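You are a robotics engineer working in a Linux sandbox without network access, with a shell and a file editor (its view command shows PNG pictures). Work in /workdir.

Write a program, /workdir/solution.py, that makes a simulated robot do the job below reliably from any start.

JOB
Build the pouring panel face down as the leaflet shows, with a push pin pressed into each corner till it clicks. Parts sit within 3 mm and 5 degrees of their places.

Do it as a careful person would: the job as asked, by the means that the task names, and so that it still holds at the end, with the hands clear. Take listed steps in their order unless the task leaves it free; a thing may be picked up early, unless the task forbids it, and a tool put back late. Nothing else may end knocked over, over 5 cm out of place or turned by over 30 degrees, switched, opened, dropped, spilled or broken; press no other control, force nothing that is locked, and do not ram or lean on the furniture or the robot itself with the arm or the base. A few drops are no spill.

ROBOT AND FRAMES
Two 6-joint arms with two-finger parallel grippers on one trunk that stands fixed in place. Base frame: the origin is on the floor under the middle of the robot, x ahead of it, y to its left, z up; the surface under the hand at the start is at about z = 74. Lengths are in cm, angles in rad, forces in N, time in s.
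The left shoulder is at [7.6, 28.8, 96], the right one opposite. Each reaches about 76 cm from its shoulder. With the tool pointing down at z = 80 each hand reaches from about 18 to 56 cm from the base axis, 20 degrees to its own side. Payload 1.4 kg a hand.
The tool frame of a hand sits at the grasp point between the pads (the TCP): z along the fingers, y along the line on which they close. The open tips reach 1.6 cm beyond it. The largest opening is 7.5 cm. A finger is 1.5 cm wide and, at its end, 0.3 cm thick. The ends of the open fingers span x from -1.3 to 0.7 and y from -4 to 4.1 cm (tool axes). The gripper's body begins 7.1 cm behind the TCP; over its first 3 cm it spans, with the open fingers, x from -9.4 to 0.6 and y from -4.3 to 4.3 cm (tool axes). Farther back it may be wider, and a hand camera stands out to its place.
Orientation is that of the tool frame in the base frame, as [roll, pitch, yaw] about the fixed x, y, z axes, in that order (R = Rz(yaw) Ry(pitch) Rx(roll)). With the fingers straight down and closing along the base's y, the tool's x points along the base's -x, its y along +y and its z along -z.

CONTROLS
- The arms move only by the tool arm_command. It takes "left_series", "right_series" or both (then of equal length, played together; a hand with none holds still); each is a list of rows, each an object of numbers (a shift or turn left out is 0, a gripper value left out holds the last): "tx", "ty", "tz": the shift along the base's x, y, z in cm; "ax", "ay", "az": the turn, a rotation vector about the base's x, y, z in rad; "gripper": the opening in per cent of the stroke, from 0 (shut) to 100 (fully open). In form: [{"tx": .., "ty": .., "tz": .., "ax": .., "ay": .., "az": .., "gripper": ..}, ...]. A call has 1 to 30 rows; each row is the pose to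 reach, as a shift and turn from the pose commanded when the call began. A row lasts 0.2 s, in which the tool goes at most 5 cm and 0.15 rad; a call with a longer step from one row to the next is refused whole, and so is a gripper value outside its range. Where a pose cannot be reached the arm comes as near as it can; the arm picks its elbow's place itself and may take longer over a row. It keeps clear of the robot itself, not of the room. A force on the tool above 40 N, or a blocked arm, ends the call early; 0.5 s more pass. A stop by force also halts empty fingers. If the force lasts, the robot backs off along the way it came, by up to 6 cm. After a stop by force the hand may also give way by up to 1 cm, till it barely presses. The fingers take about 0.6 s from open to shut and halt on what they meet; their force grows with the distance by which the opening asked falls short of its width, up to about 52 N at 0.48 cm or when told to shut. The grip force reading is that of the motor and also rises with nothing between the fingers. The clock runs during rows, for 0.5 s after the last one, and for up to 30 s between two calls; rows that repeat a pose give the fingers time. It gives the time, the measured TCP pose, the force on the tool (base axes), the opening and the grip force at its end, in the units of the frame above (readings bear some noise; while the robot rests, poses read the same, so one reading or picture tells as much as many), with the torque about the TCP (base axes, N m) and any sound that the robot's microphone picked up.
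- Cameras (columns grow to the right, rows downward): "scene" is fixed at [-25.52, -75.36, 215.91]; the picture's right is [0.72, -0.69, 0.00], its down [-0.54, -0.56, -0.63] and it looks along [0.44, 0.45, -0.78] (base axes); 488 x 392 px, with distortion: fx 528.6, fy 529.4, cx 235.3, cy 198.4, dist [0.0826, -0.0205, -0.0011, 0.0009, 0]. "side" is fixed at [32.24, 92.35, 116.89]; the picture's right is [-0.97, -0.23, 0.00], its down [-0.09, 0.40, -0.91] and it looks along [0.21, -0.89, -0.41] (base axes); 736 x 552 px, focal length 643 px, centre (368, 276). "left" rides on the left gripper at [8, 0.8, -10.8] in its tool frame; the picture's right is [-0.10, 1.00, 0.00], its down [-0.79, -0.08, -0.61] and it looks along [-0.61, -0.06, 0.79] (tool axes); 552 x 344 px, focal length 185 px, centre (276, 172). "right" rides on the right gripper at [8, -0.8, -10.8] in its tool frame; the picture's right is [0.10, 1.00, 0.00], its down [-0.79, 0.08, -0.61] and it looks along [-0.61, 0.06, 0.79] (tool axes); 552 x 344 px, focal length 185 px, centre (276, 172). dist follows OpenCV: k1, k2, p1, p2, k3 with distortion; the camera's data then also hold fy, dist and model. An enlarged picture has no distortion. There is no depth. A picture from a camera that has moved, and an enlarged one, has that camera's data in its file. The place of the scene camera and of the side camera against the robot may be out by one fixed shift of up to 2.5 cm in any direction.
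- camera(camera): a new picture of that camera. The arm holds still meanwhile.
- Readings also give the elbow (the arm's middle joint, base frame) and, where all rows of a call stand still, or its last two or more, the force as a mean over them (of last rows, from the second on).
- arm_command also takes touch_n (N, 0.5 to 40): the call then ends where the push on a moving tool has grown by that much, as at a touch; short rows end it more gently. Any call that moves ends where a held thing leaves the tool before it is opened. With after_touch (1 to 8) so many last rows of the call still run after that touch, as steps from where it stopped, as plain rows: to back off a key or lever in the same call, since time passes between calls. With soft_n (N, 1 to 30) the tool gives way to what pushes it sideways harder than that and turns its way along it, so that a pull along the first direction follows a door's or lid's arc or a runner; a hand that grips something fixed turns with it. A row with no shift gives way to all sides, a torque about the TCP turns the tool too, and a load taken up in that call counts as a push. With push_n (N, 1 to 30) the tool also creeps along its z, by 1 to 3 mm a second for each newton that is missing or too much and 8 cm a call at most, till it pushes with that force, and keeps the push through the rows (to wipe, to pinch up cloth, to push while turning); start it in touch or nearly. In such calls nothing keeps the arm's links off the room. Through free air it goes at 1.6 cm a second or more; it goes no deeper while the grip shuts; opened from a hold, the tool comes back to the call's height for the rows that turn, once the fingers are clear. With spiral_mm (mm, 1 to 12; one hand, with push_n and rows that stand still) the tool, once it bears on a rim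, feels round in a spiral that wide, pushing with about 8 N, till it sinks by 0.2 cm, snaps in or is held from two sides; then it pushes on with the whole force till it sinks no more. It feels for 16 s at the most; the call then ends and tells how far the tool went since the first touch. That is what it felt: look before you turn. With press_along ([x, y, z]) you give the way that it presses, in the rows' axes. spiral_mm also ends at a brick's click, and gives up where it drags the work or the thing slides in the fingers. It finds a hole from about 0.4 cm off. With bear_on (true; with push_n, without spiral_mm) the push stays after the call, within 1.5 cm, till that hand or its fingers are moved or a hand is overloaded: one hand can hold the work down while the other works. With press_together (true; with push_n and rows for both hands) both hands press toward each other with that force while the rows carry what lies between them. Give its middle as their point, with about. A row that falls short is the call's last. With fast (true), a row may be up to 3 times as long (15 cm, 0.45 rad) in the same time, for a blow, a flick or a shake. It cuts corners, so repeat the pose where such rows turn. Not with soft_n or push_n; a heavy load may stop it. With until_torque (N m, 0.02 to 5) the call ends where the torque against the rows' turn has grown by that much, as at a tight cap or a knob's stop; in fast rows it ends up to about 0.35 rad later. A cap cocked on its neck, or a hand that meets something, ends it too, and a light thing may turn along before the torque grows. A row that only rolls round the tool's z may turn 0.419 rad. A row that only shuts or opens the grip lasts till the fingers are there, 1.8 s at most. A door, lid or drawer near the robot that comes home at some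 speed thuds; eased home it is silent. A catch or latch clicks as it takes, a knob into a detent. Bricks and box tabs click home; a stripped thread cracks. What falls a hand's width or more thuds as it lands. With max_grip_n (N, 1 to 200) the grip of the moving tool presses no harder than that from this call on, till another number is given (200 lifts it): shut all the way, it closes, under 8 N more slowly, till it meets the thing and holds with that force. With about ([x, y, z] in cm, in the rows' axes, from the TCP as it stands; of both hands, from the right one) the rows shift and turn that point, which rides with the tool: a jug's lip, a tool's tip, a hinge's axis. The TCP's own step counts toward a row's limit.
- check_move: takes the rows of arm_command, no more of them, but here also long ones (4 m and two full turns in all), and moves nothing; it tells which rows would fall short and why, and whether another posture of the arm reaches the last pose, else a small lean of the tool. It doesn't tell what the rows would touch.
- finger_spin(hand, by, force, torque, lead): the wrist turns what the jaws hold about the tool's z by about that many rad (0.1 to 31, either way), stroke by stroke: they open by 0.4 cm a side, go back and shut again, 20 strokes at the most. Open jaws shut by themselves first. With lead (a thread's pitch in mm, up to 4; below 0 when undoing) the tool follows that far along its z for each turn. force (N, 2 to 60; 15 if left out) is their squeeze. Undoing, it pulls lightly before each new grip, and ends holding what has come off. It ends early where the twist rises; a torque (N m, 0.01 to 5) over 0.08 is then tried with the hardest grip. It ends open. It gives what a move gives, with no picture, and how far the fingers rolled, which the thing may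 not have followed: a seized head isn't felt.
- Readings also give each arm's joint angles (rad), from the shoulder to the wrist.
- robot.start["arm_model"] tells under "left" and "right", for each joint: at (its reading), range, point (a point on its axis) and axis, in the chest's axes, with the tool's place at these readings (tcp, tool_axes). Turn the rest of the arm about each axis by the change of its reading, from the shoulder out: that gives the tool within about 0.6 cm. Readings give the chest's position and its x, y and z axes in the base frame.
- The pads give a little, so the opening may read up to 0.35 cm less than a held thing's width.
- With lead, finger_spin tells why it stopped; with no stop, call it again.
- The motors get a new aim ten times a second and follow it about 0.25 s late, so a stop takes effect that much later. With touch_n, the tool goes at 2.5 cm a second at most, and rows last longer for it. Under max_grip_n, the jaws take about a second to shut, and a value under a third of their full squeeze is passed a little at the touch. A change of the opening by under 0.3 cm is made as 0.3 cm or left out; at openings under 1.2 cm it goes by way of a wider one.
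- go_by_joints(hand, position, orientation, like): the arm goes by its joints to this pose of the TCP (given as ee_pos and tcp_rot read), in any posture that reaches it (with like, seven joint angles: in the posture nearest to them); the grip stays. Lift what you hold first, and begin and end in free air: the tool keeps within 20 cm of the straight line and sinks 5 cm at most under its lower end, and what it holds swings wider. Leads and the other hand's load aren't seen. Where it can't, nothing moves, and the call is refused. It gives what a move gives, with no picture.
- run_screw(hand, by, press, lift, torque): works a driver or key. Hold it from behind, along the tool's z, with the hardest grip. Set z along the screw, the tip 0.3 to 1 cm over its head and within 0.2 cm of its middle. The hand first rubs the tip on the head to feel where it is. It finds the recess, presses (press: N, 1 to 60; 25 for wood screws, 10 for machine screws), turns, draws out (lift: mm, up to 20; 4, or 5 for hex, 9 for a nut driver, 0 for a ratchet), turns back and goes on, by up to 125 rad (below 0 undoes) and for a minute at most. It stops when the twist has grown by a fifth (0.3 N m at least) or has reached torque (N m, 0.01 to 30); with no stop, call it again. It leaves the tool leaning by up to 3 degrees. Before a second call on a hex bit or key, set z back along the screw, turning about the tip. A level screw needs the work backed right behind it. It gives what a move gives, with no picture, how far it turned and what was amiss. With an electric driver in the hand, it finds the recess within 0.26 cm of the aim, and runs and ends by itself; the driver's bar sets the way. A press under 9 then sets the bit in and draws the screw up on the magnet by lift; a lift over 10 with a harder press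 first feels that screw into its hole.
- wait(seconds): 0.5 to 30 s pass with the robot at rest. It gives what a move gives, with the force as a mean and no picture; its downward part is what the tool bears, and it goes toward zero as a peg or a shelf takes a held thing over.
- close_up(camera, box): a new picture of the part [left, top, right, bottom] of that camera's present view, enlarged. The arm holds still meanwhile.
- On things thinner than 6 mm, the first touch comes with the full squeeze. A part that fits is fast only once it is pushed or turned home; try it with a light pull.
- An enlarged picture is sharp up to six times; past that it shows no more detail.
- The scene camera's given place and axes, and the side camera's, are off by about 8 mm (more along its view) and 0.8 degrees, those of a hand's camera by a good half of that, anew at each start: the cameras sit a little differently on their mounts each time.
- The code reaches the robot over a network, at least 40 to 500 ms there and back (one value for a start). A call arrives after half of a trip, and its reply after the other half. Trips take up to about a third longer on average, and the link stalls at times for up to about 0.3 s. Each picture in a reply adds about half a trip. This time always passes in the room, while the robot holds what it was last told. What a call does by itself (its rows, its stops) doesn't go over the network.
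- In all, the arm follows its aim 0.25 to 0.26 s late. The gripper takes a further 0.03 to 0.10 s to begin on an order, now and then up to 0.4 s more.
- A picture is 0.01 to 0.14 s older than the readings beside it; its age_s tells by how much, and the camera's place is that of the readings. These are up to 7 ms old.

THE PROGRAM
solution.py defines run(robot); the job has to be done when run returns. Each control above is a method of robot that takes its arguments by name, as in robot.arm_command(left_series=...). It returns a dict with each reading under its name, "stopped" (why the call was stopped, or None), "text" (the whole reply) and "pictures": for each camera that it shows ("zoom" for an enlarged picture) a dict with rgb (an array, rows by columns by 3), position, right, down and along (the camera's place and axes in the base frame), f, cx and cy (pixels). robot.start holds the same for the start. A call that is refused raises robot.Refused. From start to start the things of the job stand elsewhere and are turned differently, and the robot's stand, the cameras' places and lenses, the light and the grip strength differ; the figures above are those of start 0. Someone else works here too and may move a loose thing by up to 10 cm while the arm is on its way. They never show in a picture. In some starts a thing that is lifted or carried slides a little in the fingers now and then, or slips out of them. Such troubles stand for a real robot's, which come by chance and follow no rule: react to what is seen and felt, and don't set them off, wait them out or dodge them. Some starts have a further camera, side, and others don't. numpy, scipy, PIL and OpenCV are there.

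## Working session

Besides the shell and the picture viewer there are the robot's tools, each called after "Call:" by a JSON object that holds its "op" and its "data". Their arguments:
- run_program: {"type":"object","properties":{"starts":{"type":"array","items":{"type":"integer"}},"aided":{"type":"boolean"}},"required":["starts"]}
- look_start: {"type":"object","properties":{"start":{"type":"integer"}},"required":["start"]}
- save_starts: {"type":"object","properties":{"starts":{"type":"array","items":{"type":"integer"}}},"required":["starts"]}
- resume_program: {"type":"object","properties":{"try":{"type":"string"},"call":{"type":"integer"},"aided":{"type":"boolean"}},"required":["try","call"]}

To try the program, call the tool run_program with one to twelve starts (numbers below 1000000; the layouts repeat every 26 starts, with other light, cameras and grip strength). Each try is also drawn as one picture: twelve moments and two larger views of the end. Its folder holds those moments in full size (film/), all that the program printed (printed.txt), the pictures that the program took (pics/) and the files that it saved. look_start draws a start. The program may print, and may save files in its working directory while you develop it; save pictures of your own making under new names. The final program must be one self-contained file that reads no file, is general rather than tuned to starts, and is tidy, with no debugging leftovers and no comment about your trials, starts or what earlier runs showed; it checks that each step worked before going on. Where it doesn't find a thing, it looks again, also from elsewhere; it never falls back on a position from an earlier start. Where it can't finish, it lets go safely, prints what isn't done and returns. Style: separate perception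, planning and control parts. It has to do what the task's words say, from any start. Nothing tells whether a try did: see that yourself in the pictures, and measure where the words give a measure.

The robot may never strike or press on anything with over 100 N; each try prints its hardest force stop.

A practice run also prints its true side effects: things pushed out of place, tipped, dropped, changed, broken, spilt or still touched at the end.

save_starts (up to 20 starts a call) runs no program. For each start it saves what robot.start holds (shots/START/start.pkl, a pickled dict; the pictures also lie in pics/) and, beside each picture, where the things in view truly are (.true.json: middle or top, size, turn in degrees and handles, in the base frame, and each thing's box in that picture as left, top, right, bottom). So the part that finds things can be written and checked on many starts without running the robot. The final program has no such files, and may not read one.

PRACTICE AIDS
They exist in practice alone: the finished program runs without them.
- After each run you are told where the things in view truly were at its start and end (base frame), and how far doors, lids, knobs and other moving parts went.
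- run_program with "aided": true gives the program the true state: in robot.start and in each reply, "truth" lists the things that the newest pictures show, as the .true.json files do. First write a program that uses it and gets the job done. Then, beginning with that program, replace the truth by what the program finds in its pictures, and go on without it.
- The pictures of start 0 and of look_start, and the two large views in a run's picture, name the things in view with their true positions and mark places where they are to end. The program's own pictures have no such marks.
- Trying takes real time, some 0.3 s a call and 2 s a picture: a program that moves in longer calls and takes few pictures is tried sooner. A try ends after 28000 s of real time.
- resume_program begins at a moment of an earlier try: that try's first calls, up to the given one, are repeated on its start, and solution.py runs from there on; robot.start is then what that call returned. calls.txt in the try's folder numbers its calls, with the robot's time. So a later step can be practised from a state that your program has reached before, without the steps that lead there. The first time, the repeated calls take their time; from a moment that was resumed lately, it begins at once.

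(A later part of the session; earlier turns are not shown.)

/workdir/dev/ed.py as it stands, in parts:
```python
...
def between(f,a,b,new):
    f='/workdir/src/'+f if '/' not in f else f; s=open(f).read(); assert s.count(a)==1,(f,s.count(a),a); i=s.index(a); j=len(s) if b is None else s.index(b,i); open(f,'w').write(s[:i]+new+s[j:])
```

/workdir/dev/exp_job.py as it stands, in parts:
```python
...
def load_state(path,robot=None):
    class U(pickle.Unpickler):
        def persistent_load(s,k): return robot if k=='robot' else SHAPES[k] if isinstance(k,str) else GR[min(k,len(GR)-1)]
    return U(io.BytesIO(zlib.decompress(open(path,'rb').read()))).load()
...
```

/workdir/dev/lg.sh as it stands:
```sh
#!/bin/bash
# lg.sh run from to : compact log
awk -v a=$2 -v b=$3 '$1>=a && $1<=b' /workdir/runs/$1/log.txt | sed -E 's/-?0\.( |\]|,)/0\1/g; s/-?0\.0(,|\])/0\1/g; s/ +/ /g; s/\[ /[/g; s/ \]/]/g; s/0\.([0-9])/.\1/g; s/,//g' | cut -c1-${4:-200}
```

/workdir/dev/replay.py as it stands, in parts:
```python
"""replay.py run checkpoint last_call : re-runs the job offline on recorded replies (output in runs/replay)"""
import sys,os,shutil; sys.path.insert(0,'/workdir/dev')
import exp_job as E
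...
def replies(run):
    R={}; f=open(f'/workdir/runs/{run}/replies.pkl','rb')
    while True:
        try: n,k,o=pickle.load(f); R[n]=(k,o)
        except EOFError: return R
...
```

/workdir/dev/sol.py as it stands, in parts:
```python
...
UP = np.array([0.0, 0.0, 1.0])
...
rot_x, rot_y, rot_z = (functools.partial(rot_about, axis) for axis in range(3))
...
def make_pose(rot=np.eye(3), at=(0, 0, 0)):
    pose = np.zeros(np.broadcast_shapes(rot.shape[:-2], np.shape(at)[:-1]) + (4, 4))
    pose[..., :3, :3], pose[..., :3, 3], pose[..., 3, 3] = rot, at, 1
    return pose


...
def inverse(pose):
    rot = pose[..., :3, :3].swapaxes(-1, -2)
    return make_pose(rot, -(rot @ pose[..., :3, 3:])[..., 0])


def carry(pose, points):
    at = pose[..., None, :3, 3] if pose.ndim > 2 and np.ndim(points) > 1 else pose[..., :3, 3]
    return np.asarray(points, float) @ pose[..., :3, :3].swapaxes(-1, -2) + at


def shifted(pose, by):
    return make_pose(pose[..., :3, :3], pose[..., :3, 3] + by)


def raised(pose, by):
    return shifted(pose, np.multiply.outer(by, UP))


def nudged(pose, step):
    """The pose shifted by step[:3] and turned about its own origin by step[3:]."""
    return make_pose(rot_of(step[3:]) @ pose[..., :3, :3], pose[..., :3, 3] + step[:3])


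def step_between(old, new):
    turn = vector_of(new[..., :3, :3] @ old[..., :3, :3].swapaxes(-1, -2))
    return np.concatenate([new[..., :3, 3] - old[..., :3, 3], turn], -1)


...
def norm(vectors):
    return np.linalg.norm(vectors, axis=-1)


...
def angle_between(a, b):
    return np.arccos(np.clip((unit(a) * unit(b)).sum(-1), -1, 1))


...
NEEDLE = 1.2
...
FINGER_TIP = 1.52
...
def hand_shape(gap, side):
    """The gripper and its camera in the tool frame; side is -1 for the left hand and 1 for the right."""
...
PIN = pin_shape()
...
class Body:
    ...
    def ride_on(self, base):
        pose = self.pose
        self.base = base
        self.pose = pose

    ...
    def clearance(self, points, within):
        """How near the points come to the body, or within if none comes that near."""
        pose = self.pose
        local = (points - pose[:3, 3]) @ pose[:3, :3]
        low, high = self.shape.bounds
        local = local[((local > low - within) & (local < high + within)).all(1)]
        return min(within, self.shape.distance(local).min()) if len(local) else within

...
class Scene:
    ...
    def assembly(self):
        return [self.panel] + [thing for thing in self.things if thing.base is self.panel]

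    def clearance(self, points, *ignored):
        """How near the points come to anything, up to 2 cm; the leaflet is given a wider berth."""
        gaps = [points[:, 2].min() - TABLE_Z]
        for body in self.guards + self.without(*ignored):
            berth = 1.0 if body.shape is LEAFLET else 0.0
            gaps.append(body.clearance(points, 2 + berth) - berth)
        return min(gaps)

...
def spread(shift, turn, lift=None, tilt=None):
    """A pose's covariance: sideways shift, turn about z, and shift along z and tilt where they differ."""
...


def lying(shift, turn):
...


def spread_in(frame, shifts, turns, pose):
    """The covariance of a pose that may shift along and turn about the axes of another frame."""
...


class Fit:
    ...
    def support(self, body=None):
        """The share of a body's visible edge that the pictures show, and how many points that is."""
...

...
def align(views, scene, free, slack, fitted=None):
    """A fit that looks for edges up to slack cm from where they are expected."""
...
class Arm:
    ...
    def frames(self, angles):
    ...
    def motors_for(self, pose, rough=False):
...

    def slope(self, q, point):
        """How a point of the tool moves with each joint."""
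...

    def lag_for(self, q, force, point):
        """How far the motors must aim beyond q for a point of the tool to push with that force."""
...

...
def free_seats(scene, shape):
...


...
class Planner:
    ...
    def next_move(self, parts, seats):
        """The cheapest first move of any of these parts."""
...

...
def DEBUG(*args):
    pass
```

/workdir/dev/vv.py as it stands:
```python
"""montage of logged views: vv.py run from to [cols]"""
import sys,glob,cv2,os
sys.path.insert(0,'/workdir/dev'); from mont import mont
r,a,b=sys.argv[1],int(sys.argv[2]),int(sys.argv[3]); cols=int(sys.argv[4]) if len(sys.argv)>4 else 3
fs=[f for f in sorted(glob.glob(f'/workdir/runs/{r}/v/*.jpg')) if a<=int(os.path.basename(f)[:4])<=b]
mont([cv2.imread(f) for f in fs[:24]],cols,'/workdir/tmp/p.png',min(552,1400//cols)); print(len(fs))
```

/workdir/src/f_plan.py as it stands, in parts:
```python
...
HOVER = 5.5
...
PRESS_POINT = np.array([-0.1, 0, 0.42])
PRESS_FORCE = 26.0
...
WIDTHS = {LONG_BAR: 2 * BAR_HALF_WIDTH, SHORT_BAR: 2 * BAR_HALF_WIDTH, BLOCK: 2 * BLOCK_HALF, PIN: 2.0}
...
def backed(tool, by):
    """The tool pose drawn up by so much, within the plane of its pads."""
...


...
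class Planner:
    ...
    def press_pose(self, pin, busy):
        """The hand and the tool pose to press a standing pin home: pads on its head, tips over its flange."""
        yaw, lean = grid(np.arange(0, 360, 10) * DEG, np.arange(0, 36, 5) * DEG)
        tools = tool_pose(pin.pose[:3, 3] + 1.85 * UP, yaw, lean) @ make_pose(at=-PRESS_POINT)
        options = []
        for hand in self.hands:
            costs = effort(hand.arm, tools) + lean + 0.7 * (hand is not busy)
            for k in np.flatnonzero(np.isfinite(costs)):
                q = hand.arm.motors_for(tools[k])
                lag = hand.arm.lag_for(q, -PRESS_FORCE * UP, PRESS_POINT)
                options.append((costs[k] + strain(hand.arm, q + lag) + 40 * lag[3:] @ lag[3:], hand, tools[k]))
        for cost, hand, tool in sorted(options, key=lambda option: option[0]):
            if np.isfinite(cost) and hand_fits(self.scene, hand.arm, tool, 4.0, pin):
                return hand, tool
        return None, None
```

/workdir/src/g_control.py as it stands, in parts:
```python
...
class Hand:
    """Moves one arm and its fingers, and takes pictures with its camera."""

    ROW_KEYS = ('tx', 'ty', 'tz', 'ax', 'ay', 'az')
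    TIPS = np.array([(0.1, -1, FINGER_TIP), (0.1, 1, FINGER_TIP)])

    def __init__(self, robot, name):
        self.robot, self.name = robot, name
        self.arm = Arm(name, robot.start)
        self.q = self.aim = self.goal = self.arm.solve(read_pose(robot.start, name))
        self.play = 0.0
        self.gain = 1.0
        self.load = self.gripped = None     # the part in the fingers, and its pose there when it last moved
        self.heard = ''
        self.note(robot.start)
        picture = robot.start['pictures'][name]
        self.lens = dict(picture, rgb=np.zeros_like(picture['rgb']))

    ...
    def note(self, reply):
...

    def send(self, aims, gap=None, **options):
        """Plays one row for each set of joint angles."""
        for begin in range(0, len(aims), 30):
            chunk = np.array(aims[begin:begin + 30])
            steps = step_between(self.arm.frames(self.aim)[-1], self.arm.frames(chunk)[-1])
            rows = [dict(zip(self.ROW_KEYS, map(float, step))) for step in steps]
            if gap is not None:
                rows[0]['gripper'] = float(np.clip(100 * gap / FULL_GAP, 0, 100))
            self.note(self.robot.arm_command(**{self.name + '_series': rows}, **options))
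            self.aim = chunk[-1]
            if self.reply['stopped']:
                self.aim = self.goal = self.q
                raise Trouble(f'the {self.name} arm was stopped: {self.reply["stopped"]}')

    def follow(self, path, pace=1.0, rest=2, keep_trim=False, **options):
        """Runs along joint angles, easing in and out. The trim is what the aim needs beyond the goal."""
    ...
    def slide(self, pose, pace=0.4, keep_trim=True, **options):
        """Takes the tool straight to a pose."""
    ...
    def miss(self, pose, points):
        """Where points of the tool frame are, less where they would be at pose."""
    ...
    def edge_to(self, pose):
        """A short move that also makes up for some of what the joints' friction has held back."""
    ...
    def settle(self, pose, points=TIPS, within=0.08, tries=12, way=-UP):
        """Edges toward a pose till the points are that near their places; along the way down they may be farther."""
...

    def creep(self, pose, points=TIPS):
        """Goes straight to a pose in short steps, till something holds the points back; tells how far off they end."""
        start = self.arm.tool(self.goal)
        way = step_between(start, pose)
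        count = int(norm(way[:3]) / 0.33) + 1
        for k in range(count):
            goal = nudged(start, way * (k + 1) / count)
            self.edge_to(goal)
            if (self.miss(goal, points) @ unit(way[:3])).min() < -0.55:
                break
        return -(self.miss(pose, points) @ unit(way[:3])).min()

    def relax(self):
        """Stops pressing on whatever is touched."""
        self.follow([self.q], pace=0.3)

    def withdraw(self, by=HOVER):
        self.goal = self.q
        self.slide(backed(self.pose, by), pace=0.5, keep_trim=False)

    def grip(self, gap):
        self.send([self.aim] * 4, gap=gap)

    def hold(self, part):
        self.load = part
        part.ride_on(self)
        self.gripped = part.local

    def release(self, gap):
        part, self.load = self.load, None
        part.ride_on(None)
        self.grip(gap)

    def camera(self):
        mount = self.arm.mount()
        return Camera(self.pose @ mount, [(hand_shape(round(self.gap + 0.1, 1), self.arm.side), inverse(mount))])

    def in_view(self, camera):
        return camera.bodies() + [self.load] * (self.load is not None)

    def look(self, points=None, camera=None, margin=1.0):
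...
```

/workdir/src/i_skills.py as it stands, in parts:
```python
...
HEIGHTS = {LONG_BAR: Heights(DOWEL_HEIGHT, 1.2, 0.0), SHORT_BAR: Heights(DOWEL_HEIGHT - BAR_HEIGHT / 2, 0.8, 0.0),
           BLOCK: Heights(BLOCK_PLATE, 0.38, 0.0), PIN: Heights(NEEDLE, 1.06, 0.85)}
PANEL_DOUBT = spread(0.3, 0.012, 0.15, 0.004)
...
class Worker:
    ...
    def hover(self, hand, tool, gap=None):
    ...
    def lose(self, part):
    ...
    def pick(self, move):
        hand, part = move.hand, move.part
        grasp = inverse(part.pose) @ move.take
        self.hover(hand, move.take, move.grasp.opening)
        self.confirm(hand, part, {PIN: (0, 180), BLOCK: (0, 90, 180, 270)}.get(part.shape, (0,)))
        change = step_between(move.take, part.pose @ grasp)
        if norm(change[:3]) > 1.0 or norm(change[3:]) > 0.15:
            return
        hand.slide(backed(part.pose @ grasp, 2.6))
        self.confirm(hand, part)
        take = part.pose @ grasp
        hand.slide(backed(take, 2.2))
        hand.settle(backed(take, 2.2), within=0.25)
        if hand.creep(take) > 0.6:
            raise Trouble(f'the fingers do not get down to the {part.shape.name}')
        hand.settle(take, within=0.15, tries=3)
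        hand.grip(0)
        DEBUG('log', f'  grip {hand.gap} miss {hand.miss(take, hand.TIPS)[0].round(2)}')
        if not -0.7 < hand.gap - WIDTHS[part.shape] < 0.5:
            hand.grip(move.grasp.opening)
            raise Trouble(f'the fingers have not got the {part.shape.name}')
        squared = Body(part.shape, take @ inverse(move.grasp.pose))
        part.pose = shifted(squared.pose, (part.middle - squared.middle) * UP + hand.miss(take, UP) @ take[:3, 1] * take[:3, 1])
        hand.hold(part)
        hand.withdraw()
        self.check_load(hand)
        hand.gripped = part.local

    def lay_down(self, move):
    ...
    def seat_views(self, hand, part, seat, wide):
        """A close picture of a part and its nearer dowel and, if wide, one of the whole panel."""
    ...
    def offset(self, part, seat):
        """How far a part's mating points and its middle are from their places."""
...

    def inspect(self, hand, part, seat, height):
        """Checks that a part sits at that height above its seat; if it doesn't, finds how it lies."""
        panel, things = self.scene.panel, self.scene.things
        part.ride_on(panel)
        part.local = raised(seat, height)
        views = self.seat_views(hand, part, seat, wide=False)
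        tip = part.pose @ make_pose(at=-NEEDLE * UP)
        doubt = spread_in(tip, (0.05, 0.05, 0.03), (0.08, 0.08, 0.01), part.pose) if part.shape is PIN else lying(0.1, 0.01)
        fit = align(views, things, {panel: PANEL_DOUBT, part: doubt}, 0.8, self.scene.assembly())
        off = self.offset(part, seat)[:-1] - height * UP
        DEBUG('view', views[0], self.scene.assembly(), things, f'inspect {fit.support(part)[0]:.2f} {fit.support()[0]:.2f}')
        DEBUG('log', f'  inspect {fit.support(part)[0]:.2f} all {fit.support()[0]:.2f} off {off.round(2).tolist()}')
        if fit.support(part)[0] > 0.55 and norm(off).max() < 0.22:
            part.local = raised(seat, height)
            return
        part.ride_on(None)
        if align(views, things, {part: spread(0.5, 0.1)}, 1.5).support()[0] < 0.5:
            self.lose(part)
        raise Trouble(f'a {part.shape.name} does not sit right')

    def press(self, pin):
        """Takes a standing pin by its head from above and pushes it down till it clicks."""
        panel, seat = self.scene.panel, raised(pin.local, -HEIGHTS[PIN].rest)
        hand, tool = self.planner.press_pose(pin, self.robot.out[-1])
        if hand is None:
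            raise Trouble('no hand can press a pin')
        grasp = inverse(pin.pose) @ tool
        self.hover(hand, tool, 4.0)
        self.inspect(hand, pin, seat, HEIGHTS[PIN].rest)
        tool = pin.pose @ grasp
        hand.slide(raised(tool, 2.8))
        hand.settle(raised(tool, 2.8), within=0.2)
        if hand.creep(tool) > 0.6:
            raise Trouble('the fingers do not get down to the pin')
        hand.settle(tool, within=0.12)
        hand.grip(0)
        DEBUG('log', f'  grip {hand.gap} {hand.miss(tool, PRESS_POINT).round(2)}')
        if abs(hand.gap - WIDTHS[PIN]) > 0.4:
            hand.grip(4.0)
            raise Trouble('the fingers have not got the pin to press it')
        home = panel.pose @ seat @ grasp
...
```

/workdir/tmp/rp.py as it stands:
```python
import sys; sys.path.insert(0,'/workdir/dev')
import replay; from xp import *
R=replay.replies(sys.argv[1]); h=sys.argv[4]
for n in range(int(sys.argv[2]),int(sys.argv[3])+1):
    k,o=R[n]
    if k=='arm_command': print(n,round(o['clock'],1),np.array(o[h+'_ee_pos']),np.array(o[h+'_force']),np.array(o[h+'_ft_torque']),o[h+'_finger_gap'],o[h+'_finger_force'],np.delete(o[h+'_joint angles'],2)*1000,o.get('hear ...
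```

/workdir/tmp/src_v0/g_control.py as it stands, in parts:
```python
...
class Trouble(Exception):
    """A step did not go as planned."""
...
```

Call:
{"op": "resume_program", "data": {"try": "029_start4", "call": 591}}

```text
start 4: the program ran to its end; ended at 1019 s after 40 calls; force stops 0; side effects: none; picture: runs/030_start4/film.png
truly, at the start (base frame, cm): long bar middle [39.5, 32.9, 75.0], turned -1.0 degrees; short bar middle [40.1, -9.3, 75.0], turned -4.0 degrees; long bar middle [47.7, 40.0, 75.0], turned -168.0 degrees; short bar middle [41.1, -15.1, 75.0], turned 1.0 degrees; corner block middle [56.4, 50.3, 74.9], turned 140.0 degrees; corner block middle [29.3, 56.9, 74.9], turned -168.0 degrees; corner block middle [41.8, -28.8, 74.9], turned 16.0 degrees; corner block middle [52.6, -33.5, 74.9], turned 76.0 degrees; blue push pin middle [37.8, -6.6, 75.2], turned -104.0 degrees; blue push pin middle [53.5, -23.0, 75.4], turned 163.0 degrees; blue push pin middle [56.7, -2.4, 75.2], turned 166.0 degrees; blue push pin middle [69.8, -22.9, 75.2], turned -9.0 degrees; birch panel middle [42.0, 12.0, 75.9], turned -90.0 degrees
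truly, at the end (base frame, cm): long bar middle [50.9, 12.0, 75.9], turned -90.0 degrees; short bar middle [41.8, 23.5, 75.9], turned 0.0 degrees; long bar middle [33.0, 12.0, 75.9], turned 90.0 degrees; short bar middle [41.8, 0.5, 75.9], turned 0.0 degrees; corner block middle [34.5, 21.9, 76.4], turned 90.0 degrees; corner block middle [49.3, 21.9, 76.4], turned 0.0 degrees; corner block middle [34.5, 2.1, 76.4], turned 180.0 degrees; corner block middle [49.3, 2.0, 76.4], turned -90.0 degrees; blue push pin middle [38.1, -5.1, 75.2], turned -100.0 degrees; blue push pin middle [50.8, 0.5, 78.4], turned 179.0 degrees; blue push pin middle [69.8, -22.9, 75.2], turned -9.0 degrees; birch panel middle [41.9, 12.0, 75.9], turned -90.0 degrees; panel leaflet middle [75.7, 9.1, 87.3], turned -98.0 degrees
watch [ 0.11  0.5   2.3  -0.86  0.49 -0.34]
around [ 0.08 -0.04  1.06] [-5.7, 3.3, 0.0] 3.96  None
grip [0.06 0.05 1.17] [-4.9, 4.0, 1.2] 1.78  None
0 [0.08 0.07 1.15] [4.7, -3.2, 4.0] 1.78  None
6 [-0.    0.1   0.66] [3.6, -2.6, 9.2] 1.78  None
12 [-0.04  0.2   0.4 ] [2.6, -2.2, 13.3] 1.78  None
16 [-0.07  0.25  0.25] [1.3, -1.6, 18.0] 1.78  None
20 [-0.19  0.36 -0.23] [-0.6, -0.4, 20.1] 1.78 snap None
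back [0.07 0.09 0.28] [-6.1, 4.1, 0.9] 1.78 snap None
```

View /workdir/tmp/p.png

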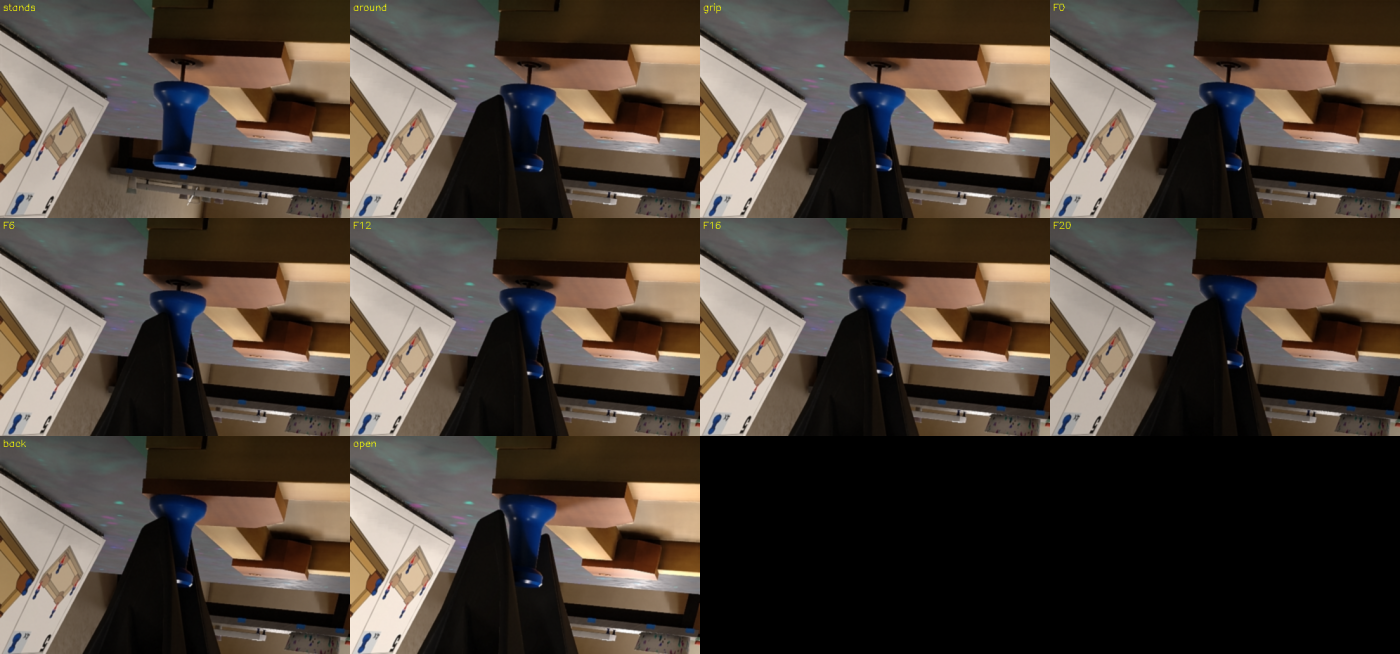

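```bash
cd /workdir && python3 tmp/rp.py 029_start4 592 599 left; echo; python3 tmp/rp.py 029_start4 615 630 left; grep -n "go_by\|arm_command" runs/029_start4/calls.txt | sed -n '1,3p' | cut -c1-300
```

```text
592 961.5 [50.68  0.21 86.56] [-3.3  1.5  0.4] [ 0.03 -0.03  0.02] 3.96 0.1 [ 588. 1065.  667. 1143. 1758.  791.] 
594 964.4 [50.75  0.22 84.1 ] [ 0.  -0.2  0.4] [0.02 0.02 0.04] 3.96 0.0 [ 588. 1070.  752. 1054. 1758.  791.] 
595 965.6 [50.78  0.32 83.55] [-7.7  5.1 -0.5] [-0.04 -0.03  0.01] 3.96 0.0 [ 586. 1080.  754. 1049. 1763.  792.] 
596 966.9 [50.83  0.3  83.24] [ 0.8 -0.6  0.9] [0.02 0.01 0.04] 3.96 0.1 [ 586. 1080.  766. 1035. 1763.  792.] 
597 968.2 [50.85  0.44 82.67] [-0.4 -0.5  1.6] [ 0.03 -0.02  0.02] 3.96 0.0 [ 585. 1093.  763. 1035. 1763.  791.] 
598 969.5 [50.7   0.56 82.06] [ 0.7 -0.9  0.4] [0.03 0.03 0.02] 3.96 0.1 [ 585. 1094.  785. 1018. 1763.  791.] 
599 970.8 [50.74  0.52 82.04] [ 0.6 -0.1  1.4] [0.06 0.01 0.  ] 3.96 0.1 [ 585. 1094.  785. 1014. 1763.  791.] 

615 1000.6 [50.05  0.67 84.67] [-5.8  3.6 -1.6] [-0.01 -0.01  0.01] 3.96 0.1 [ 585. 1089.  688. 1143. 1749.  784.] 
617 1003.8 [49.57  0.68 81.4 ] [ 5.2 -3.7 -0.6] [0.01 0.06 0.01] 3.96 0.0 [ 588. 1087.  819. 1025. 1744.  775.] 
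618 1005.0 [49.88  0.5  82.05] [ 4.1 -2.9 -0.9] [ 0.02  0.02 -0.01] 3.96 0.1 [ 586. 1070.  833. 1005. 1738.  775.] 
619 1006.3 [50.27  0.33 82.97] [10.5 -7.2  0.5] [0.07 0.06 0.  ] 3.96 0.0 [ 586. 1061.  813. 1012. 1740.  775.] 
620 1007.6 [50.33  0.36 83.07] [ 0.7 -1.8 -1.7] [-0.02  0.03  0.02] 3.96 0.1 [ 586. 1061.  810. 1016. 1742.  775.] 
621 1008.8 [50.49  0.31 83.05] [ 2.9 -3.1 -0.4] [ 0.   -0.01  0.04] 3.96 0.1 [ 585. 1058.  817. 1004. 1742.  775.] 
622 1010.2 [50.54  0.24 82.86] [ 5.6 -3.  -0.3] [0.04 0.04 0.03] 3.96 0.0 [ 585. 1058.  824.  993. 1742.  775.] 
623 1011.5 [50.43  0.35 82.43] [ 4.2 -4.2 -0.7] [ 0.05 -0.01  0.05] 3.96 0.0 [ 585. 1058.  843.  977. 1742.  775.] 
624 1012.9 [50.56  0.31 82.12] [ 4.5 -3.7 -0.2] [-0.01  0.03  0.04] 3.96 0.1 [ 585. 1058.  855.  960. 1744.  775.] 
625 1014.1 [50.44  0.45 81.8 ] [-1.5  2.2 -1.1] [-0.06  0.    0.03] 3.96 0.0 [ 585. 1058.  867.  953. 1744.  773.] 
626 1015.5 [50.58  0.31 81.8 ] [-2.3  0.4 -0.8] [-0.02  0.03  0.02] 3.96 0.1 [ 585. 1058.  867.  944. 1744.  773.] 
627 1016.8 [50.64  0.23 81.56] [ 3.2 -1.6  0.2] [0.01 0.01 0.04] 3.96 0.0 [ 585. 1058.  876.  929. 1744.  773.] 
628 1018.1 [50.61  0.31 81.49] [-0.7  0.3  1.5] [-0.01  0.02 -0.03] 3.96 0.0 [ 585. 1061.  874.  934. 1744.  778.] 
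629 1020.5 [49.83  0.68 85.35] [-2.8  1.9 -1.8] [-0.01 -0.02  0.  ] 3.96 0.1 [ 585. 1059.  719. 1133. 1742.  777.] 
1:1 4.3 s arm_command
2:2 10.6 s arm_command
6:6 20.4 s arm_commandTraceback (most recent call last):
  File "/workdir/tmp/rp.py", line 5, in <module>
    k,o=R[n]
        ~^^^
KeyError: 630
```

```bash
cd /workdir && cat > tmp/fz.py <<'EOF'
import sys; sys.path.insert(0,'/workdir/dev')
import replay; from xp import *
rows=[]
for run in ('026_start4','026_start7','026_start18'):
    R=replay.replies(run); prev=None
    for n,(k,o) in sorted(R.items()):
        if k!='arm_command': continue
        if prev:
            for h,y in (('left',28.8),('right',-28.8)):
                p=np.array(o[h+'_ee_pos']); d=p-prev[h+'_ee_pos']
                if norm(d)>.02 and p[2]>79 and p[2]<90: rows.append([np.hypot(p[0]-7.6,p[1]-y),d[2],*o[h+'_force'],o[h+'_finger_force']])
        prev=o
a=np.array(rows)
for lo,hi in ((15,30),(30,40),(40,50),(50,70)):
    m=(a[:,0]>lo)&(a[:,0]<=hi); print(lo,hi,m.sum(),np.quantile(a[m,4],[.01,.1,.5,.9,.97,1]),np.quantile(norm(a[m,2:4]),[.5,.9,1]))
EOF
python3 tmp/fz.py
```

```text
15 30 146 [-2.96 -2.25  0.3   1.8   2.7   8.9 ] [1.12 2.93 4.9 ]
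30 40 156 [-3.04 -2.05 -0.5   1.7   2.13  3.  ] [1.49 4.29 7.31]
40 50 388 [-2.51 -1.7   0.1   2.33  5.34 10.4 ] [ 2.21  5.68 12.75]
50 70 151 [-2.55 -1.4   0.3   1.5   2.05  3.5 ] [ 3.92  7.18 13.76]
```

```bash
cd /workdir && cat > tmp/e.py <<'EOF'
import sys; sys.path.insert(0,'/workdir/dev'); from ed import *
between('g_control.py','    def creep(self','    def grip(self','''    def creep(self, pose, points=TIPS):
        """Goes down to a pose in short steps, till something holds the points up; tells how much too high they end."""
        start = self.arm.tool(self.goal)
        way = step_between(start, pose)
        count, done = int(norm(way[:3]) / 0.33) + 1, 1
        for _ in range(count + 6):
            goal = nudged(start, way * done / count)
            self.edge_to(goal)
            behind = self.miss(goal, points)[:, 2].max() > 0.5
            done += not behind
            if done > count or (behind and self.reply[self.name + '_force'][2] > self.TOUCH):
                break
        return self.miss(pose, points)[:, 2].max()

    def push_down(self, pose, point, most):
        """Presses a point of the tool down with a growing force, till it snaps; tells whether it did."""
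        q = self.arm.motors_for(pose)
        lag = self.arm.lag_for(q, -UP, point)
        most = min(most, self.LAG_LIMIT / norm(lag @ self.arm.slope(q, point)))
        self.heard = ''
        for force in np.linspace(0, most, int(most / 4) + 1)[1:]:
            self.follow([q + force * lag], pace=0.3, rest=3)
            DEBUG('log', f'   push {force:.0f} {self.miss(pose, point).round(2)} {self.reply[self.name + "_force"]}')
            if 'snap' in self.heard or self.miss(pose, point)[2] < -1.8:
                break
        self.follow([q], pace=0.4)
        return 'snap' in self.heard

    def relax(self):
        """Stops pressing on whatever is touched."""
        self.follow([self.q], pace=0.3)

    def withdraw(self, by=HOVER):
        self.goal = self.q
        self.slide(backed(self.pose, by), pace=0.5, keep_trim=False)

    def resync(self):
        """After a stop the robot's aim is not known exactly, so it is set anew, in free air."""
        pose = self.arm.frames(self.q)[-1]
        self.aim = self.goal = self.q
        self.note(self.robot.go_by_joints(
            hand=self.name, position=pose[:3, 3].tolist(), like=np.insert(self.q, 2, 0).tolist(),
            orientation=Rotation.from_matrix(pose[:3, :3]).as_euler('xyz').tolist()))
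        self.stopped = False

''')
sub('g_control.py',"    TIPS = np.array([(0.1, -1, FINGER_TIP), (0.1, 1, FINGER_TIP)])\n","    TIPS = np.array([(0.1, -1, FINGER_TIP), (0.1, 1, FINGER_TIP)])\n    TOUCH = 3.2         # an upward force that the joints' friction does not account for\n    LAG_LIMIT = 11.3    # with its aim farther off than this, the arm counts as blocked\n")
sub('g_control.py',"        self.heard = ''\n        self.note(robot.start)","        self.heard = ''\n        self.stopped = False\n        self.note(robot.start)")
sub('g_control.py',"                self.aim = self.goal = self.q\n                raise","                self.aim, self.goal, self.stopped = self.q, self.q, True\n                raise")
sub('j_job.py',"                hand.withdraw()\n","                hand.withdraw()\n            if hand.stopped:\n                hand.resync()\n")
between('i_skills.py','    def inspect(self',None,'''    def inspect(self, hand, part, seat, height):
        """Checks that a part sits at about that height above its seat, and measures it; else finds how it lies."""
        panel, things = self.scene.panel, self.scene.things
        part.ride_on(panel)
        part.local = raised(seat, height)
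        views = self.seat_views(hand, part, seat, wide=False)
        tip = part.pose @ make_pose(at=-NEEDLE * UP)
        doubt = spread_in(tip, (0.04, 0.04, 0.3), (0.08, 0.08, 0.01), part.pose) if part.shape is PIN else lying(0.1, 0.01)
        fit = align(views, things, {panel: PANEL_DOUBT, part: doubt}, 0.8, self.scene.assembly())
        off = self.offset(part, seat)[:-1]
        DEBUG('view', views[0], self.scene.assembly(), things, f'inspect {fit.support(part)[0]:.2f} {fit.support()[0]:.2f}')
        DEBUG('log', f'  inspect {fit.support(part)[0]:.2f} all {fit.support()[0]:.2f} off {off.round(2).tolist()} tilt {part.local[:2, 2].round(2)}')
        if fit.support(part)[0] > 0.5 and norm(off[:, :2]).max() < 0.22:
            part.local = raised(seat, height)
            return off[:, 2].max()
        part.ride_on(None)
        if align(views, things, {part: spread(0.5, 0.1)}, 1.5).support()[0] < 0.5:
            self.lose(part)
        raise Trouble(f'a {part.shape.name} does not sit right')

    def press(self, pin):
        """Takes a standing pin by its head from above and pushes it home; between pushes it is left to right itself."""
        panel, rest = self.scene.panel, HEIGHTS[PIN].rest
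        seat = raised(pin.local, -rest)
        hand, tool = self.planner.press_pose(pin, self.robot.out[-1])
        grasp = inverse(pin.pose) @ tool
        DEBUG('log', f'  {hand.name} q {hand.arm.motors_for(tool).round(2)} lean {np.degrees(angle_between(tool[:3, 2], -UP)):.0f}')
        self.hover(hand, tool, 4.0)
        self.inspect(hand, pin, seat, rest)
        home = panel.pose @ seat @ grasp
        hand.slide(raised(home, rest + 2.8))
        hand.settle(raised(home, rest + 2.8), within=0.2)
        if hand.creep(raised(home, rest)) > 0.6:
            raise Trouble('the fingers do not get down to the pin')
        for attempt in range(5):
            aside = 0.15 * rot_z(2.1 * attempt)[0] * (attempt > 1)
            hand.settle(shifted(home, aside + UP * (0.6 if attempt else rest)), np.array([PRESS_POINT]))
            hand.grip(0)
            DEBUG('log', f'  grip {hand.gap} {hand.miss(home, PRESS_POINT).round(2)}')
            if abs(hand.gap - WIDTHS[PIN]) > 0.4:
                hand.grip(4.0)
                raise Trouble('the fingers have not got the pin to press it')
            snapped = hand.push_down(shifted(home, aside), PRESS_POINT, PRESS_FORCE if attempt else 8.0)
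            hand.grip(4.0)
            if snapped:
                break
        hand.withdraw()
        if self.inspect(hand, pin, seat, 0.0 if snapped else rest) > 0.2 and not snapped:
            raise Trouble('a pin does not click')
        pin.local = seat
''')
sub('f_plan.py',"        return None, None\n","        raise Trouble('no hand can press a pin')\n")
EOF
python3 tmp/e.py && python3 dev/build.py exp_job; echo 4 > dev/maxtr.txt
```

```text
(no output)
```

Call:
{"op": "run_program", "data": {"starts": [4,7,18,8]}}

```text
start 4: the program ran to its end; ended at 1310 s after 843 calls; force stops 0; side effects: pp pin2 is still touched; picture: runs/031_start4/film.png
truly, at the start (base frame, cm): long bar middle [39.5, 32.9, 75.0], turned -1.0 degrees; short bar middle [40.1, -9.3, 75.0], turned -4.0 degrees; long bar middle [47.7, 40.0, 75.0], turned -168.0 degrees; short bar middle [41.1, -15.1, 75.0], turned 1.0 degrees; corner block middle [56.4, 50.3, 74.9], turned 140.0 degrees; corner block middle [29.3, 56.9, 74.9], turned -168.0 degrees; corner block middle [41.8, -28.8, 74.9], turned 16.0 degrees; corner block middle [52.6, -33.5, 74.9], turned 76.0 degrees; blue push pin middle [37.8, -6.6, 75.2], turned -104.0 degrees; blue push pin middle [53.5, -23.0, 75.4], turned 163.0 degrees; blue push pin middle [56.7, -2.4, 75.2], turned 166.0 degrees; blue push pin middle [69.8, -22.9, 75.2], turned -9.0 degrees; birch panel middle [42.0, 12.0, 75.9], turned -90.0 degrees
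truly, at the end (base frame, cm): long bar middle [50.9, 12.4, 75.9], turned -89.0 degrees; short bar middle [41.6, 23.6, 75.9], turned 2.0 degrees; long bar middle [33.0, 11.9, 75.9], turned 92.0 degrees; short bar middle [42.3, 0.6, 75.9], turned 2.0 degrees; corner block middle [34.2, 21.8, 76.4], turned 92.0 degrees; corner block middle [49.0, 22.2, 76.4], turned 1.0 degrees; corner block middle [34.8, 1.9, 76.4], turned -178.0 degrees; corner block middle [49.6, 2.4, 76.4], turned -89.0 degrees; blue push pin middle [51.2, 0.9, 78.4], turned -63.0 degrees; blue push pin middle [53.5, -23.0, 75.4], turned 163.0 degrees; blue push pin middle [55.6, -2.4, 79.4], turned 172.0 degrees; blue push pin middle [69.8, -22.9, 75.2], turned -9.0 degrees; birch panel middle [41.9, 12.1, 75.9], turned -88.0 degrees; panel leaflet middle [75.7, 9.1, 87.3], turned -98.0 degrees
LEFT [0, 0, 0, 3] real 606 troubles ['73:a long bar is not where it was', '91:the left arm was stopped: stoppe', '567:the corner block does not go on ', '843:the push pin is not to be seen i']

start 7: the program ran to its end; ended at 1369 s after 1120 calls; force stops 0; side effects: pp pin3 is still touched; picture: runs/031_start7/film.png
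truly, at the start (base frame, cm): long bar middle [40.6, 32.5, 75.0], turned -177.0 degrees; short bar middle [32.9, -9.5, 75.0], turned 1.0 degrees; long bar middle [37.5, 42.7, 75.0], turned -11.0 degrees; short bar middle [34.5, -14.8, 75.0], turned -1.0 degrees; corner block middle [29.5, 54.5, 74.9], turned 65.0 degrees; corner block middle [39.5, 54.9, 74.9], turned -14.0 degrees; corner block middle [37.6, -31.3, 74.9], turned -41.0 degrees; corner block middle [24.2, -21.0, 74.9], turned -94.0 degrees; blue push pin middle [40.3, -4.4, 75.3], turned -38.0 degrees; blue push pin middle [57.0, 1.9, 75.2], turned -94.0 degrees; blue push pin middle [52.2, 12.4, 75.2], turned -137.0 degrees; blue push pin middle [55.9, -17.5, 75.2], turned -120.0 degrees; birch panel middle [37.0, 12.0, 75.9], turned -90.0 degrees
truly, at the end (base frame, cm): long bar middle [27.9, 12.1, 75.9], turned 90.0 degrees; short bar middle [37.0, 23.6, 75.9], turned 0.0 degrees; long bar middle [46.0, 12.0, 75.9], turned -90.0 degrees; short bar middle [36.9, 0.5, 75.9], turned -1.0 degrees; corner block middle [44.2, 2.0, 76.4], turned -90.0 degrees; corner block middle [44.4, 21.9, 76.4], turned 0.0 degrees; corner block middle [29.6, 22.0, 76.4], turned 89.0 degrees; corner block middle [29.5, 2.1, 76.4], turned -180.0 degrees; blue push pin middle [46.0, 23.5, 78.4], turned -178.0 degrees; blue push pin middle [57.0, 1.9, 75.2], turned -94.0 degrees; blue push pin middle [45.8, 0.5, 78.4], turned -175.0 degrees; blue push pin middle [32.8, 32.9, 95.2], turned -113.0 degrees; birch panel middle [36.9, 12.0, 75.9], turned -90.0 degrees
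LEFT [0, 0, 0, 2] real 620 troubles ['1111:the push pin does not go on its ', '1113:the right arm was stopped: stopp', '1117:the right arm does not get where', '1120:the right arm does not get where']

start 18: the program ran to its end; ended at 874 s after 738 calls; force stops 0; side effects: none; picture: runs/031_start18/film.png
truly, at the start (base frame, cm): long bar middle [60.7, 18.8, 75.0], turned -97.0 degrees; short bar middle [41.0, -8.9, 75.0], turned -1.0 degrees; long bar middle [53.3, 46.4, 75.0], turned -130.0 degrees; short bar middle [40.0, -32.7, 75.0], turned 177.0 degrees; corner block middle [38.2, 39.8, 74.9], turned 27.0 degrees; corner block middle [38.9, 60.1, 74.9], turned 83.0 degrees; corner block middle [36.6, -22.9, 74.9], turned -78.0 degrees; corner block middle [47.4, -16.9, 74.9], turned 77.0 degrees; blue push pin middle [25.5, -10.1, 75.2], turned -159.0 degrees; blue push pin middle [61.0, 1.9, 75.2], turned -134.0 degrees; blue push pin middle [55.7, -32.6, 75.2], turned -118.0 degrees; blue push pin middle [34.2, -15.6, 75.2], turned -110.0 degrees; birch panel middle [42.0, 12.0, 75.9], turned -90.0 degrees
truly, at the end (base frame, cm): long bar middle [33.0, 12.0, 75.9], turned 90.0 degrees; short bar middle [42.0, 0.5, 75.9], turned 0.0 degrees; long bar middle [51.0, 12.0, 75.9], turned 90.0 degrees; short bar middle [42.0, 23.6, 75.9], turned -180.0 degrees; corner block middle [49.3, 22.0, 76.4], turned 0.0 degrees; corner block middle [49.4, 2.1, 76.4], turned -89.0 degrees; corner block middle [34.6, 2.0, 76.4], turned -180.0 degrees; corner block middle [34.5, 21.9, 76.4], turned 90.0 degrees; blue push pin middle [25.5, -10.1, 75.2], turned -159.0 degrees; blue push pin middle [61.0, 1.9, 75.2], turned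 -134.0 degrees; blue push pin middle [55.7, -32.6, 75.2], turned -118.0 degrees; blue push pin middle [50.8, 23.6, 78.4], turned -165.0 degrees; birch panel middle [42.0, 12.0, 75.9], turned -90.0 degrees
LEFT [0, 0, 0, 3] real 392 troubles ['645:the fingers do not get down to t', '676:the fingers do not get down to t', '707:the fingers do not get down to t', '738:the fingers do not get down to t']

start 8: the program ran to its end; ended at 2183 s after 1425 calls; force stops 0; side effects: none; picture: runs/031_start8/film.png
truly, at the start (base frame, cm): long bar middle [50.2, 34.1, 75.0], turned -2.0 degrees; short bar middle [60.3, 9.4, 75.0], turned -95.0 degrees; long bar middle [24.0, 44.7, 75.0], turned -86.0 degrees; short bar middle [41.9, -16.9, 75.0], turned -1.0 degrees; corner block middle [41.3, 43.1, 74.9], turned -98.0 degrees; corner block middle [61.5, 44.6, 74.9], turned 57.0 degrees; corner block middle [50.0, -10.0, 74.9], turned -95.0 degrees; corner block middle [29.0, -34.1, 74.9], turned -101.0 degrees; blue push pin middle [25.1, -2.6, 75.2], turned -126.0 degrees; blue push pin middle [63.2, -22.3, 75.2], turned 9.0 degrees; blue push pin middle [45.2, -34.8, 75.2], turned 178.0 degrees; blue push pin middle [26.1, -8.5, 75.2], turned 76.0 degrees; birch panel middle [42.0, 12.0, 75.9], turned -90.0 degrees
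truly, at the end (base frame, cm): long bar middle [50.3, 11.2, 75.9], turned -88.0 degrees; short bar middle [41.0, 22.4, 75.9], turned 2.0 degrees; long bar middle [32.4, 10.7, 75.9], turned 92.0 degrees; short bar middle [41.7, -0.6, 75.9], turned 2.0 degrees; corner block middle [48.4, 21.0, 76.4], turned 3.0 degrees; corner block middle [33.7, 20.6, 76.4], turned 93.0 degrees; corner block middle [49.0, 1.3, 76.4], turned -88.0 degrees; corner block middle [34.3, 0.8, 76.4], turned -178.0 degrees; blue push pin middle [32.7, -0.9, 78.4], turned -65.0 degrees; blue push pin middle [32.0, 22.2, 78.5], turned -142.0 degrees; blue push pin middle [49.9, 22.7, 78.4], turned -177.0 degrees; blue push pin middle [50.6, -0.3, 78.4], turned 167.0 degrees
LEFT [0, 0, 0, 0] real 946 troubles ['564:the push pin does not go on its ', '595:a push pin does not sit right', '1187:the push pin does not go on its ']
```

```bash
cd /workdir && cat > dev/stats.py <<'EOF'
"""stats.py run-prefix : one line per run: steps with attempts"""
import sys,glob,re
for f in sorted(glob.glob(f'/workdir/runs/{sys.argv[1]}*/log.txt')):
    out=[]
    for l in open(f):
        w=l.split()
        if len(w)<2 or not w[0].isdigit(): continue
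        k=w[1]
        if k in('mount','lay'): out.append(f" {w[0]}{'m' if k=='mount' else 'y'}{ {'long':'L','short':'S','corner':'B','push':'P'}[w[2]]}{w[4][0]}")
        elif k=='press': out.append(f' {w[0]}pr')
        elif k in('fetch','pull'): out.append(f' {w[0]}{k}')
        elif k=='entry': out.append('.')
        elif k=='push' and out and not out[-1].startswith('>'): out.append('>'+w[2])
        elif k=='push': out[-1]='>'+w[2]
        elif k=='grip' and out and out[-1].startswith('>'): out.append('')
        elif k=='TROUBLE': out.append(f' !{w[0]}')
    print(f.split('/')[-2],''.join(out))
EOF
python3 dev/stats.py 031; dev/lg.sh 031_start4 66 100 200; echo; dev/lg.sh 031_start4 500 570 120 | grep -v load
```

```text
031_start18  100mLl. 159mLl. 212mSr.. 276ySr 304mSl. 348mBl. 397mBl.. 467mBr. 518mBr. 560mPl. 584pr>8>22 !645 !676 !707 !738
031_start4  !73 !91 112mLl. 172mLl. 221mSr. 267mSl.... 380mBl. 428mBr..... !567 568mBr.. 650mBr. 703mBl. 744mPr.. 789pr>8>18 !843
031_start7  119mLl. 175mLl.. 251mSl. 292mSr.. 364mBl. 409mBl. 449mBr.. 535mBr. 589yPr 619mPl. 644pr>8>17 700yPl 728mPr. 754pr>8>20 801yPr 827mPr..... !1111 1111mPr !1113 1114mPr !1117 1117mPr !1120
031_start8  103mLl. 148mLl. 198mSr. 250mSl. 290mBl. 335mBr. 378mBr. 421mBl. 464mPr..... !564 565mPr. 591pr !595 619mPr... 694pr>8>17 744mPr. 764pr>8>21 813mPr..... !1187 1187yPr 1215mPr. 1237pr>8>22 1287yPr 1313mPr... 1392pr>8>17
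 71 look 1 left [37. 15. 100] 2 2 4 4 1
 71 pick long bar left cost .1 from [40 33. 75.] to [51. 12. 75.] relay False q [.31 .98 1.22 .92 1.43 -1.21]
 73 confirm .40 moved [-.52 -1.42 .08 0 0 -.05]
 73 TROUBLE a long bar is not where it was
 76 look 0 left [36. 22. 95.] 2 2 4 4 1
 76 pick long bar left cost .1 from [48. 40 75.] to [51. 12. 75.] relay False q [.24 .93 1.31 .84 1.26 -1.27]
 78 confirm .95 moved [-.04 -.04 .13 .01 0 0]
 80 confirm .95 moved [-.02 0 -.01 0 0 0]
 90 grip 2.34 miss [.01 -.07 -.04]
 91 ! None | stopped in row 7 (left hand): the held thing left the tool; the commanded pose is now the measured one
 91 TROUBLE the left arm was stopped: stopped in row 7 (left hand): the held thing left the tool; the commanded pose is now the measured one
 96 look 0 left [39. 23. 94.] 2 2 4 4 1
 96 pick long bar left cost .2 from [47. 31. 75.] to [51. 12. 75.] relay False q [.37 1.06 1.09 1.02 1.59 -1.15]
 98 confirm .90 moved [.03 -.09 .17 0 0 0]
 100 confirm .96 moved [.03 .02 .01 0 0 0]

 507 entry [[.02 .04 .74]] joint 1 way [-.29 -.19 -1.]
 512 plunged [[-.04 -.05 .39]]
 514 down [[-.01 -.07 .4]]
 515 seen [[.02 .05 .46]]
 516 down [[.05 .04 .42]]
 517 seen [[.02 .09 .41]]
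 518 down [[.07 .06 .35]]
 519 seen [[.02 .1 .41]]
 534 entry [[.05 -.1 .91]] joint 1 way [-.29 -.19 -1.]
 540 plunged [[-.04 -.12 .44]]
 542 down [[.02 -.14 .38]]
 543 seen [[0 -.08 .47]]
 544 down [[.02 -.11 .47]]
 545 seen [[0 -.05 .44]]
 546 down [[.02 -.02 .4]]
 547 seen [[.01 -.02 .4]]
 561 entry [[-.1 .04 .7]] joint 1 way [-.29 -.19 -1.]
 566 plunged [[-.07 .01 .6]]
 567 TROUBLE the corner block does not go on its dowel
 568 mount corner block right cost .3 from [50 2. 81.] to [50 3. 75.] relay False q [.59 1.16 .83 .91 1.17 -.98]
```

```bash
cd /workdir && export OMP_NUM_THREADS=1 OPENBLAS_NUM_THREADS=1; dev/lg.sh 031_start4 410 432 170; dev/lg.sh 031_start4 568 640 150 | grep -v load; cat > tmp/t.py <<'EOF'
import sys; sys.path.insert(0,'/workdir/dev')
import exp_job as E; from xp import *
for run,n in (('031_start4',428),('031_start4',568),('031_start4',380),('031_start4',650),('026_start7',638),('031_start7',449)):
    job=E.load_state(f'/workdir/runs/{run}/st/{n}.pkl'); sc=job.scene; h=[h for h in job.robot.hands if h.load][0]; part=h.load
    m=job.planner.next_move([part],free_seats(sc,part.shape)); tool=m.put@inverse(part.local); pts=carry(tool,hand_shape(round(h.gap,1),h.arm.side).skin)
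    print(run,n,'tip z in block',carry(inverse(part.local),hand_shape(5.5,1).skin)[:,2].min().round(2),[round(sc.clearance(pts+[0,0,u],part),2) for u in (0,.2,.4)],np.degrees(angle_between(tool[:3,2],-UP)).round())
EOF
python3 tmp/t.py; python3 dev/vv.py 031_start4 410 640 5
```

```text
 411 inspect .96 all .89 off [[-.05 0 0]] tilt [0 0]
 411 pick corner block right cost .6 from [53. -34. 75.] to [50 2. 75.] relay False q [.59 1.13 .87 .9 1.19 -.97]
 414 confirm 1.19 moved [-.04 -.08 -.21 0 0 0]
 416 confirm 1.18 moved [.1 -.01 .05 0 0 0]
 426 grip 5.47 miss [-.03 -.01 -.15]
 428 load .95/.95 all .95 gap 5.47 slip [.01 -.03 -.04 0 0 0] 
 428 mount corner block right cost .3 from [52. -34. 79.] to [50 2. 75.] relay False q [.59 1.12 .89 .88 1.19 -.96]
 432 load .94/.93 all .86 gap 5.47 slip [-.02 0 .04 0 0 0] panel [-.08 .15 0]
 568 mount corner block right cost .3 from [50 2. 81.] to [50 3. 75.] relay False q [.59 1.16 .83 .91 1.17 -.98]
 586 entry [[.05 -.06 .64]] joint 1 way [-.29 -.19 -1.]
 591 plunged [[-.03 -.08 .33]]
 593 down [[0 -.04 .31]]
 594 seen [[.01 -.08 .45]]
 595 down [[.02 -.09 .41]]
 596 seen [[.01 -.07 .44]]
 597 down [[.03 -.03 .45]]
 598 seen [[.01 -.05 .43]]
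 619 entry [[-.01 -.14 1.19]] joint 1 way [-.29 -.19 -1.]
 626 plunged [[-.08 -.19 .22]]
 627 down [[-.12 -.13 .12]]
 628 seen [[.02 -.14 .28]]
 632 inspect .97 all .83 off [[.03 -.02 0]] tilt [0 0]
 632 pick corner block right cost 1.7 from [42. -29. 75.] to [35. 2. 75.] relay False q [.88 .88 1.35 .86 1.49 -.73]
 634 confirm 1.18 moved [.18 -.12 -.12 0 0 0]
 636 confirm 1.18 moved [-.03 0 -.06 0 0 0]
031_start4 428 tip z in block 1.06 [np.float64(-0.08), np.float64(-0.08), np.float64(0.07)] 25.0
031_start4 568 tip z in block 1.06 [np.float64(-0.09), np.float64(-0.09), np.float64(0.06)] 27.0
031_start4 380 tip z in block 1.17 [np.float64(0.06), np.float64(0.06), np.float64(0.2)] 5.0
031_start4 650 tip z in block 1.14 [np.float64(-0.04), np.float64(-0.04), np.float64(0.14)] 5.0
026_start7 638 tip z in block 1.26 [np.float64(-0.1), np.float64(0.07), np.float64(0.27)] 5.0
031_start7 449 tip z in block 1.25 [np.float64(-0.01), np.float64(0.08), np.float64(0.28)] 26.0
32
```

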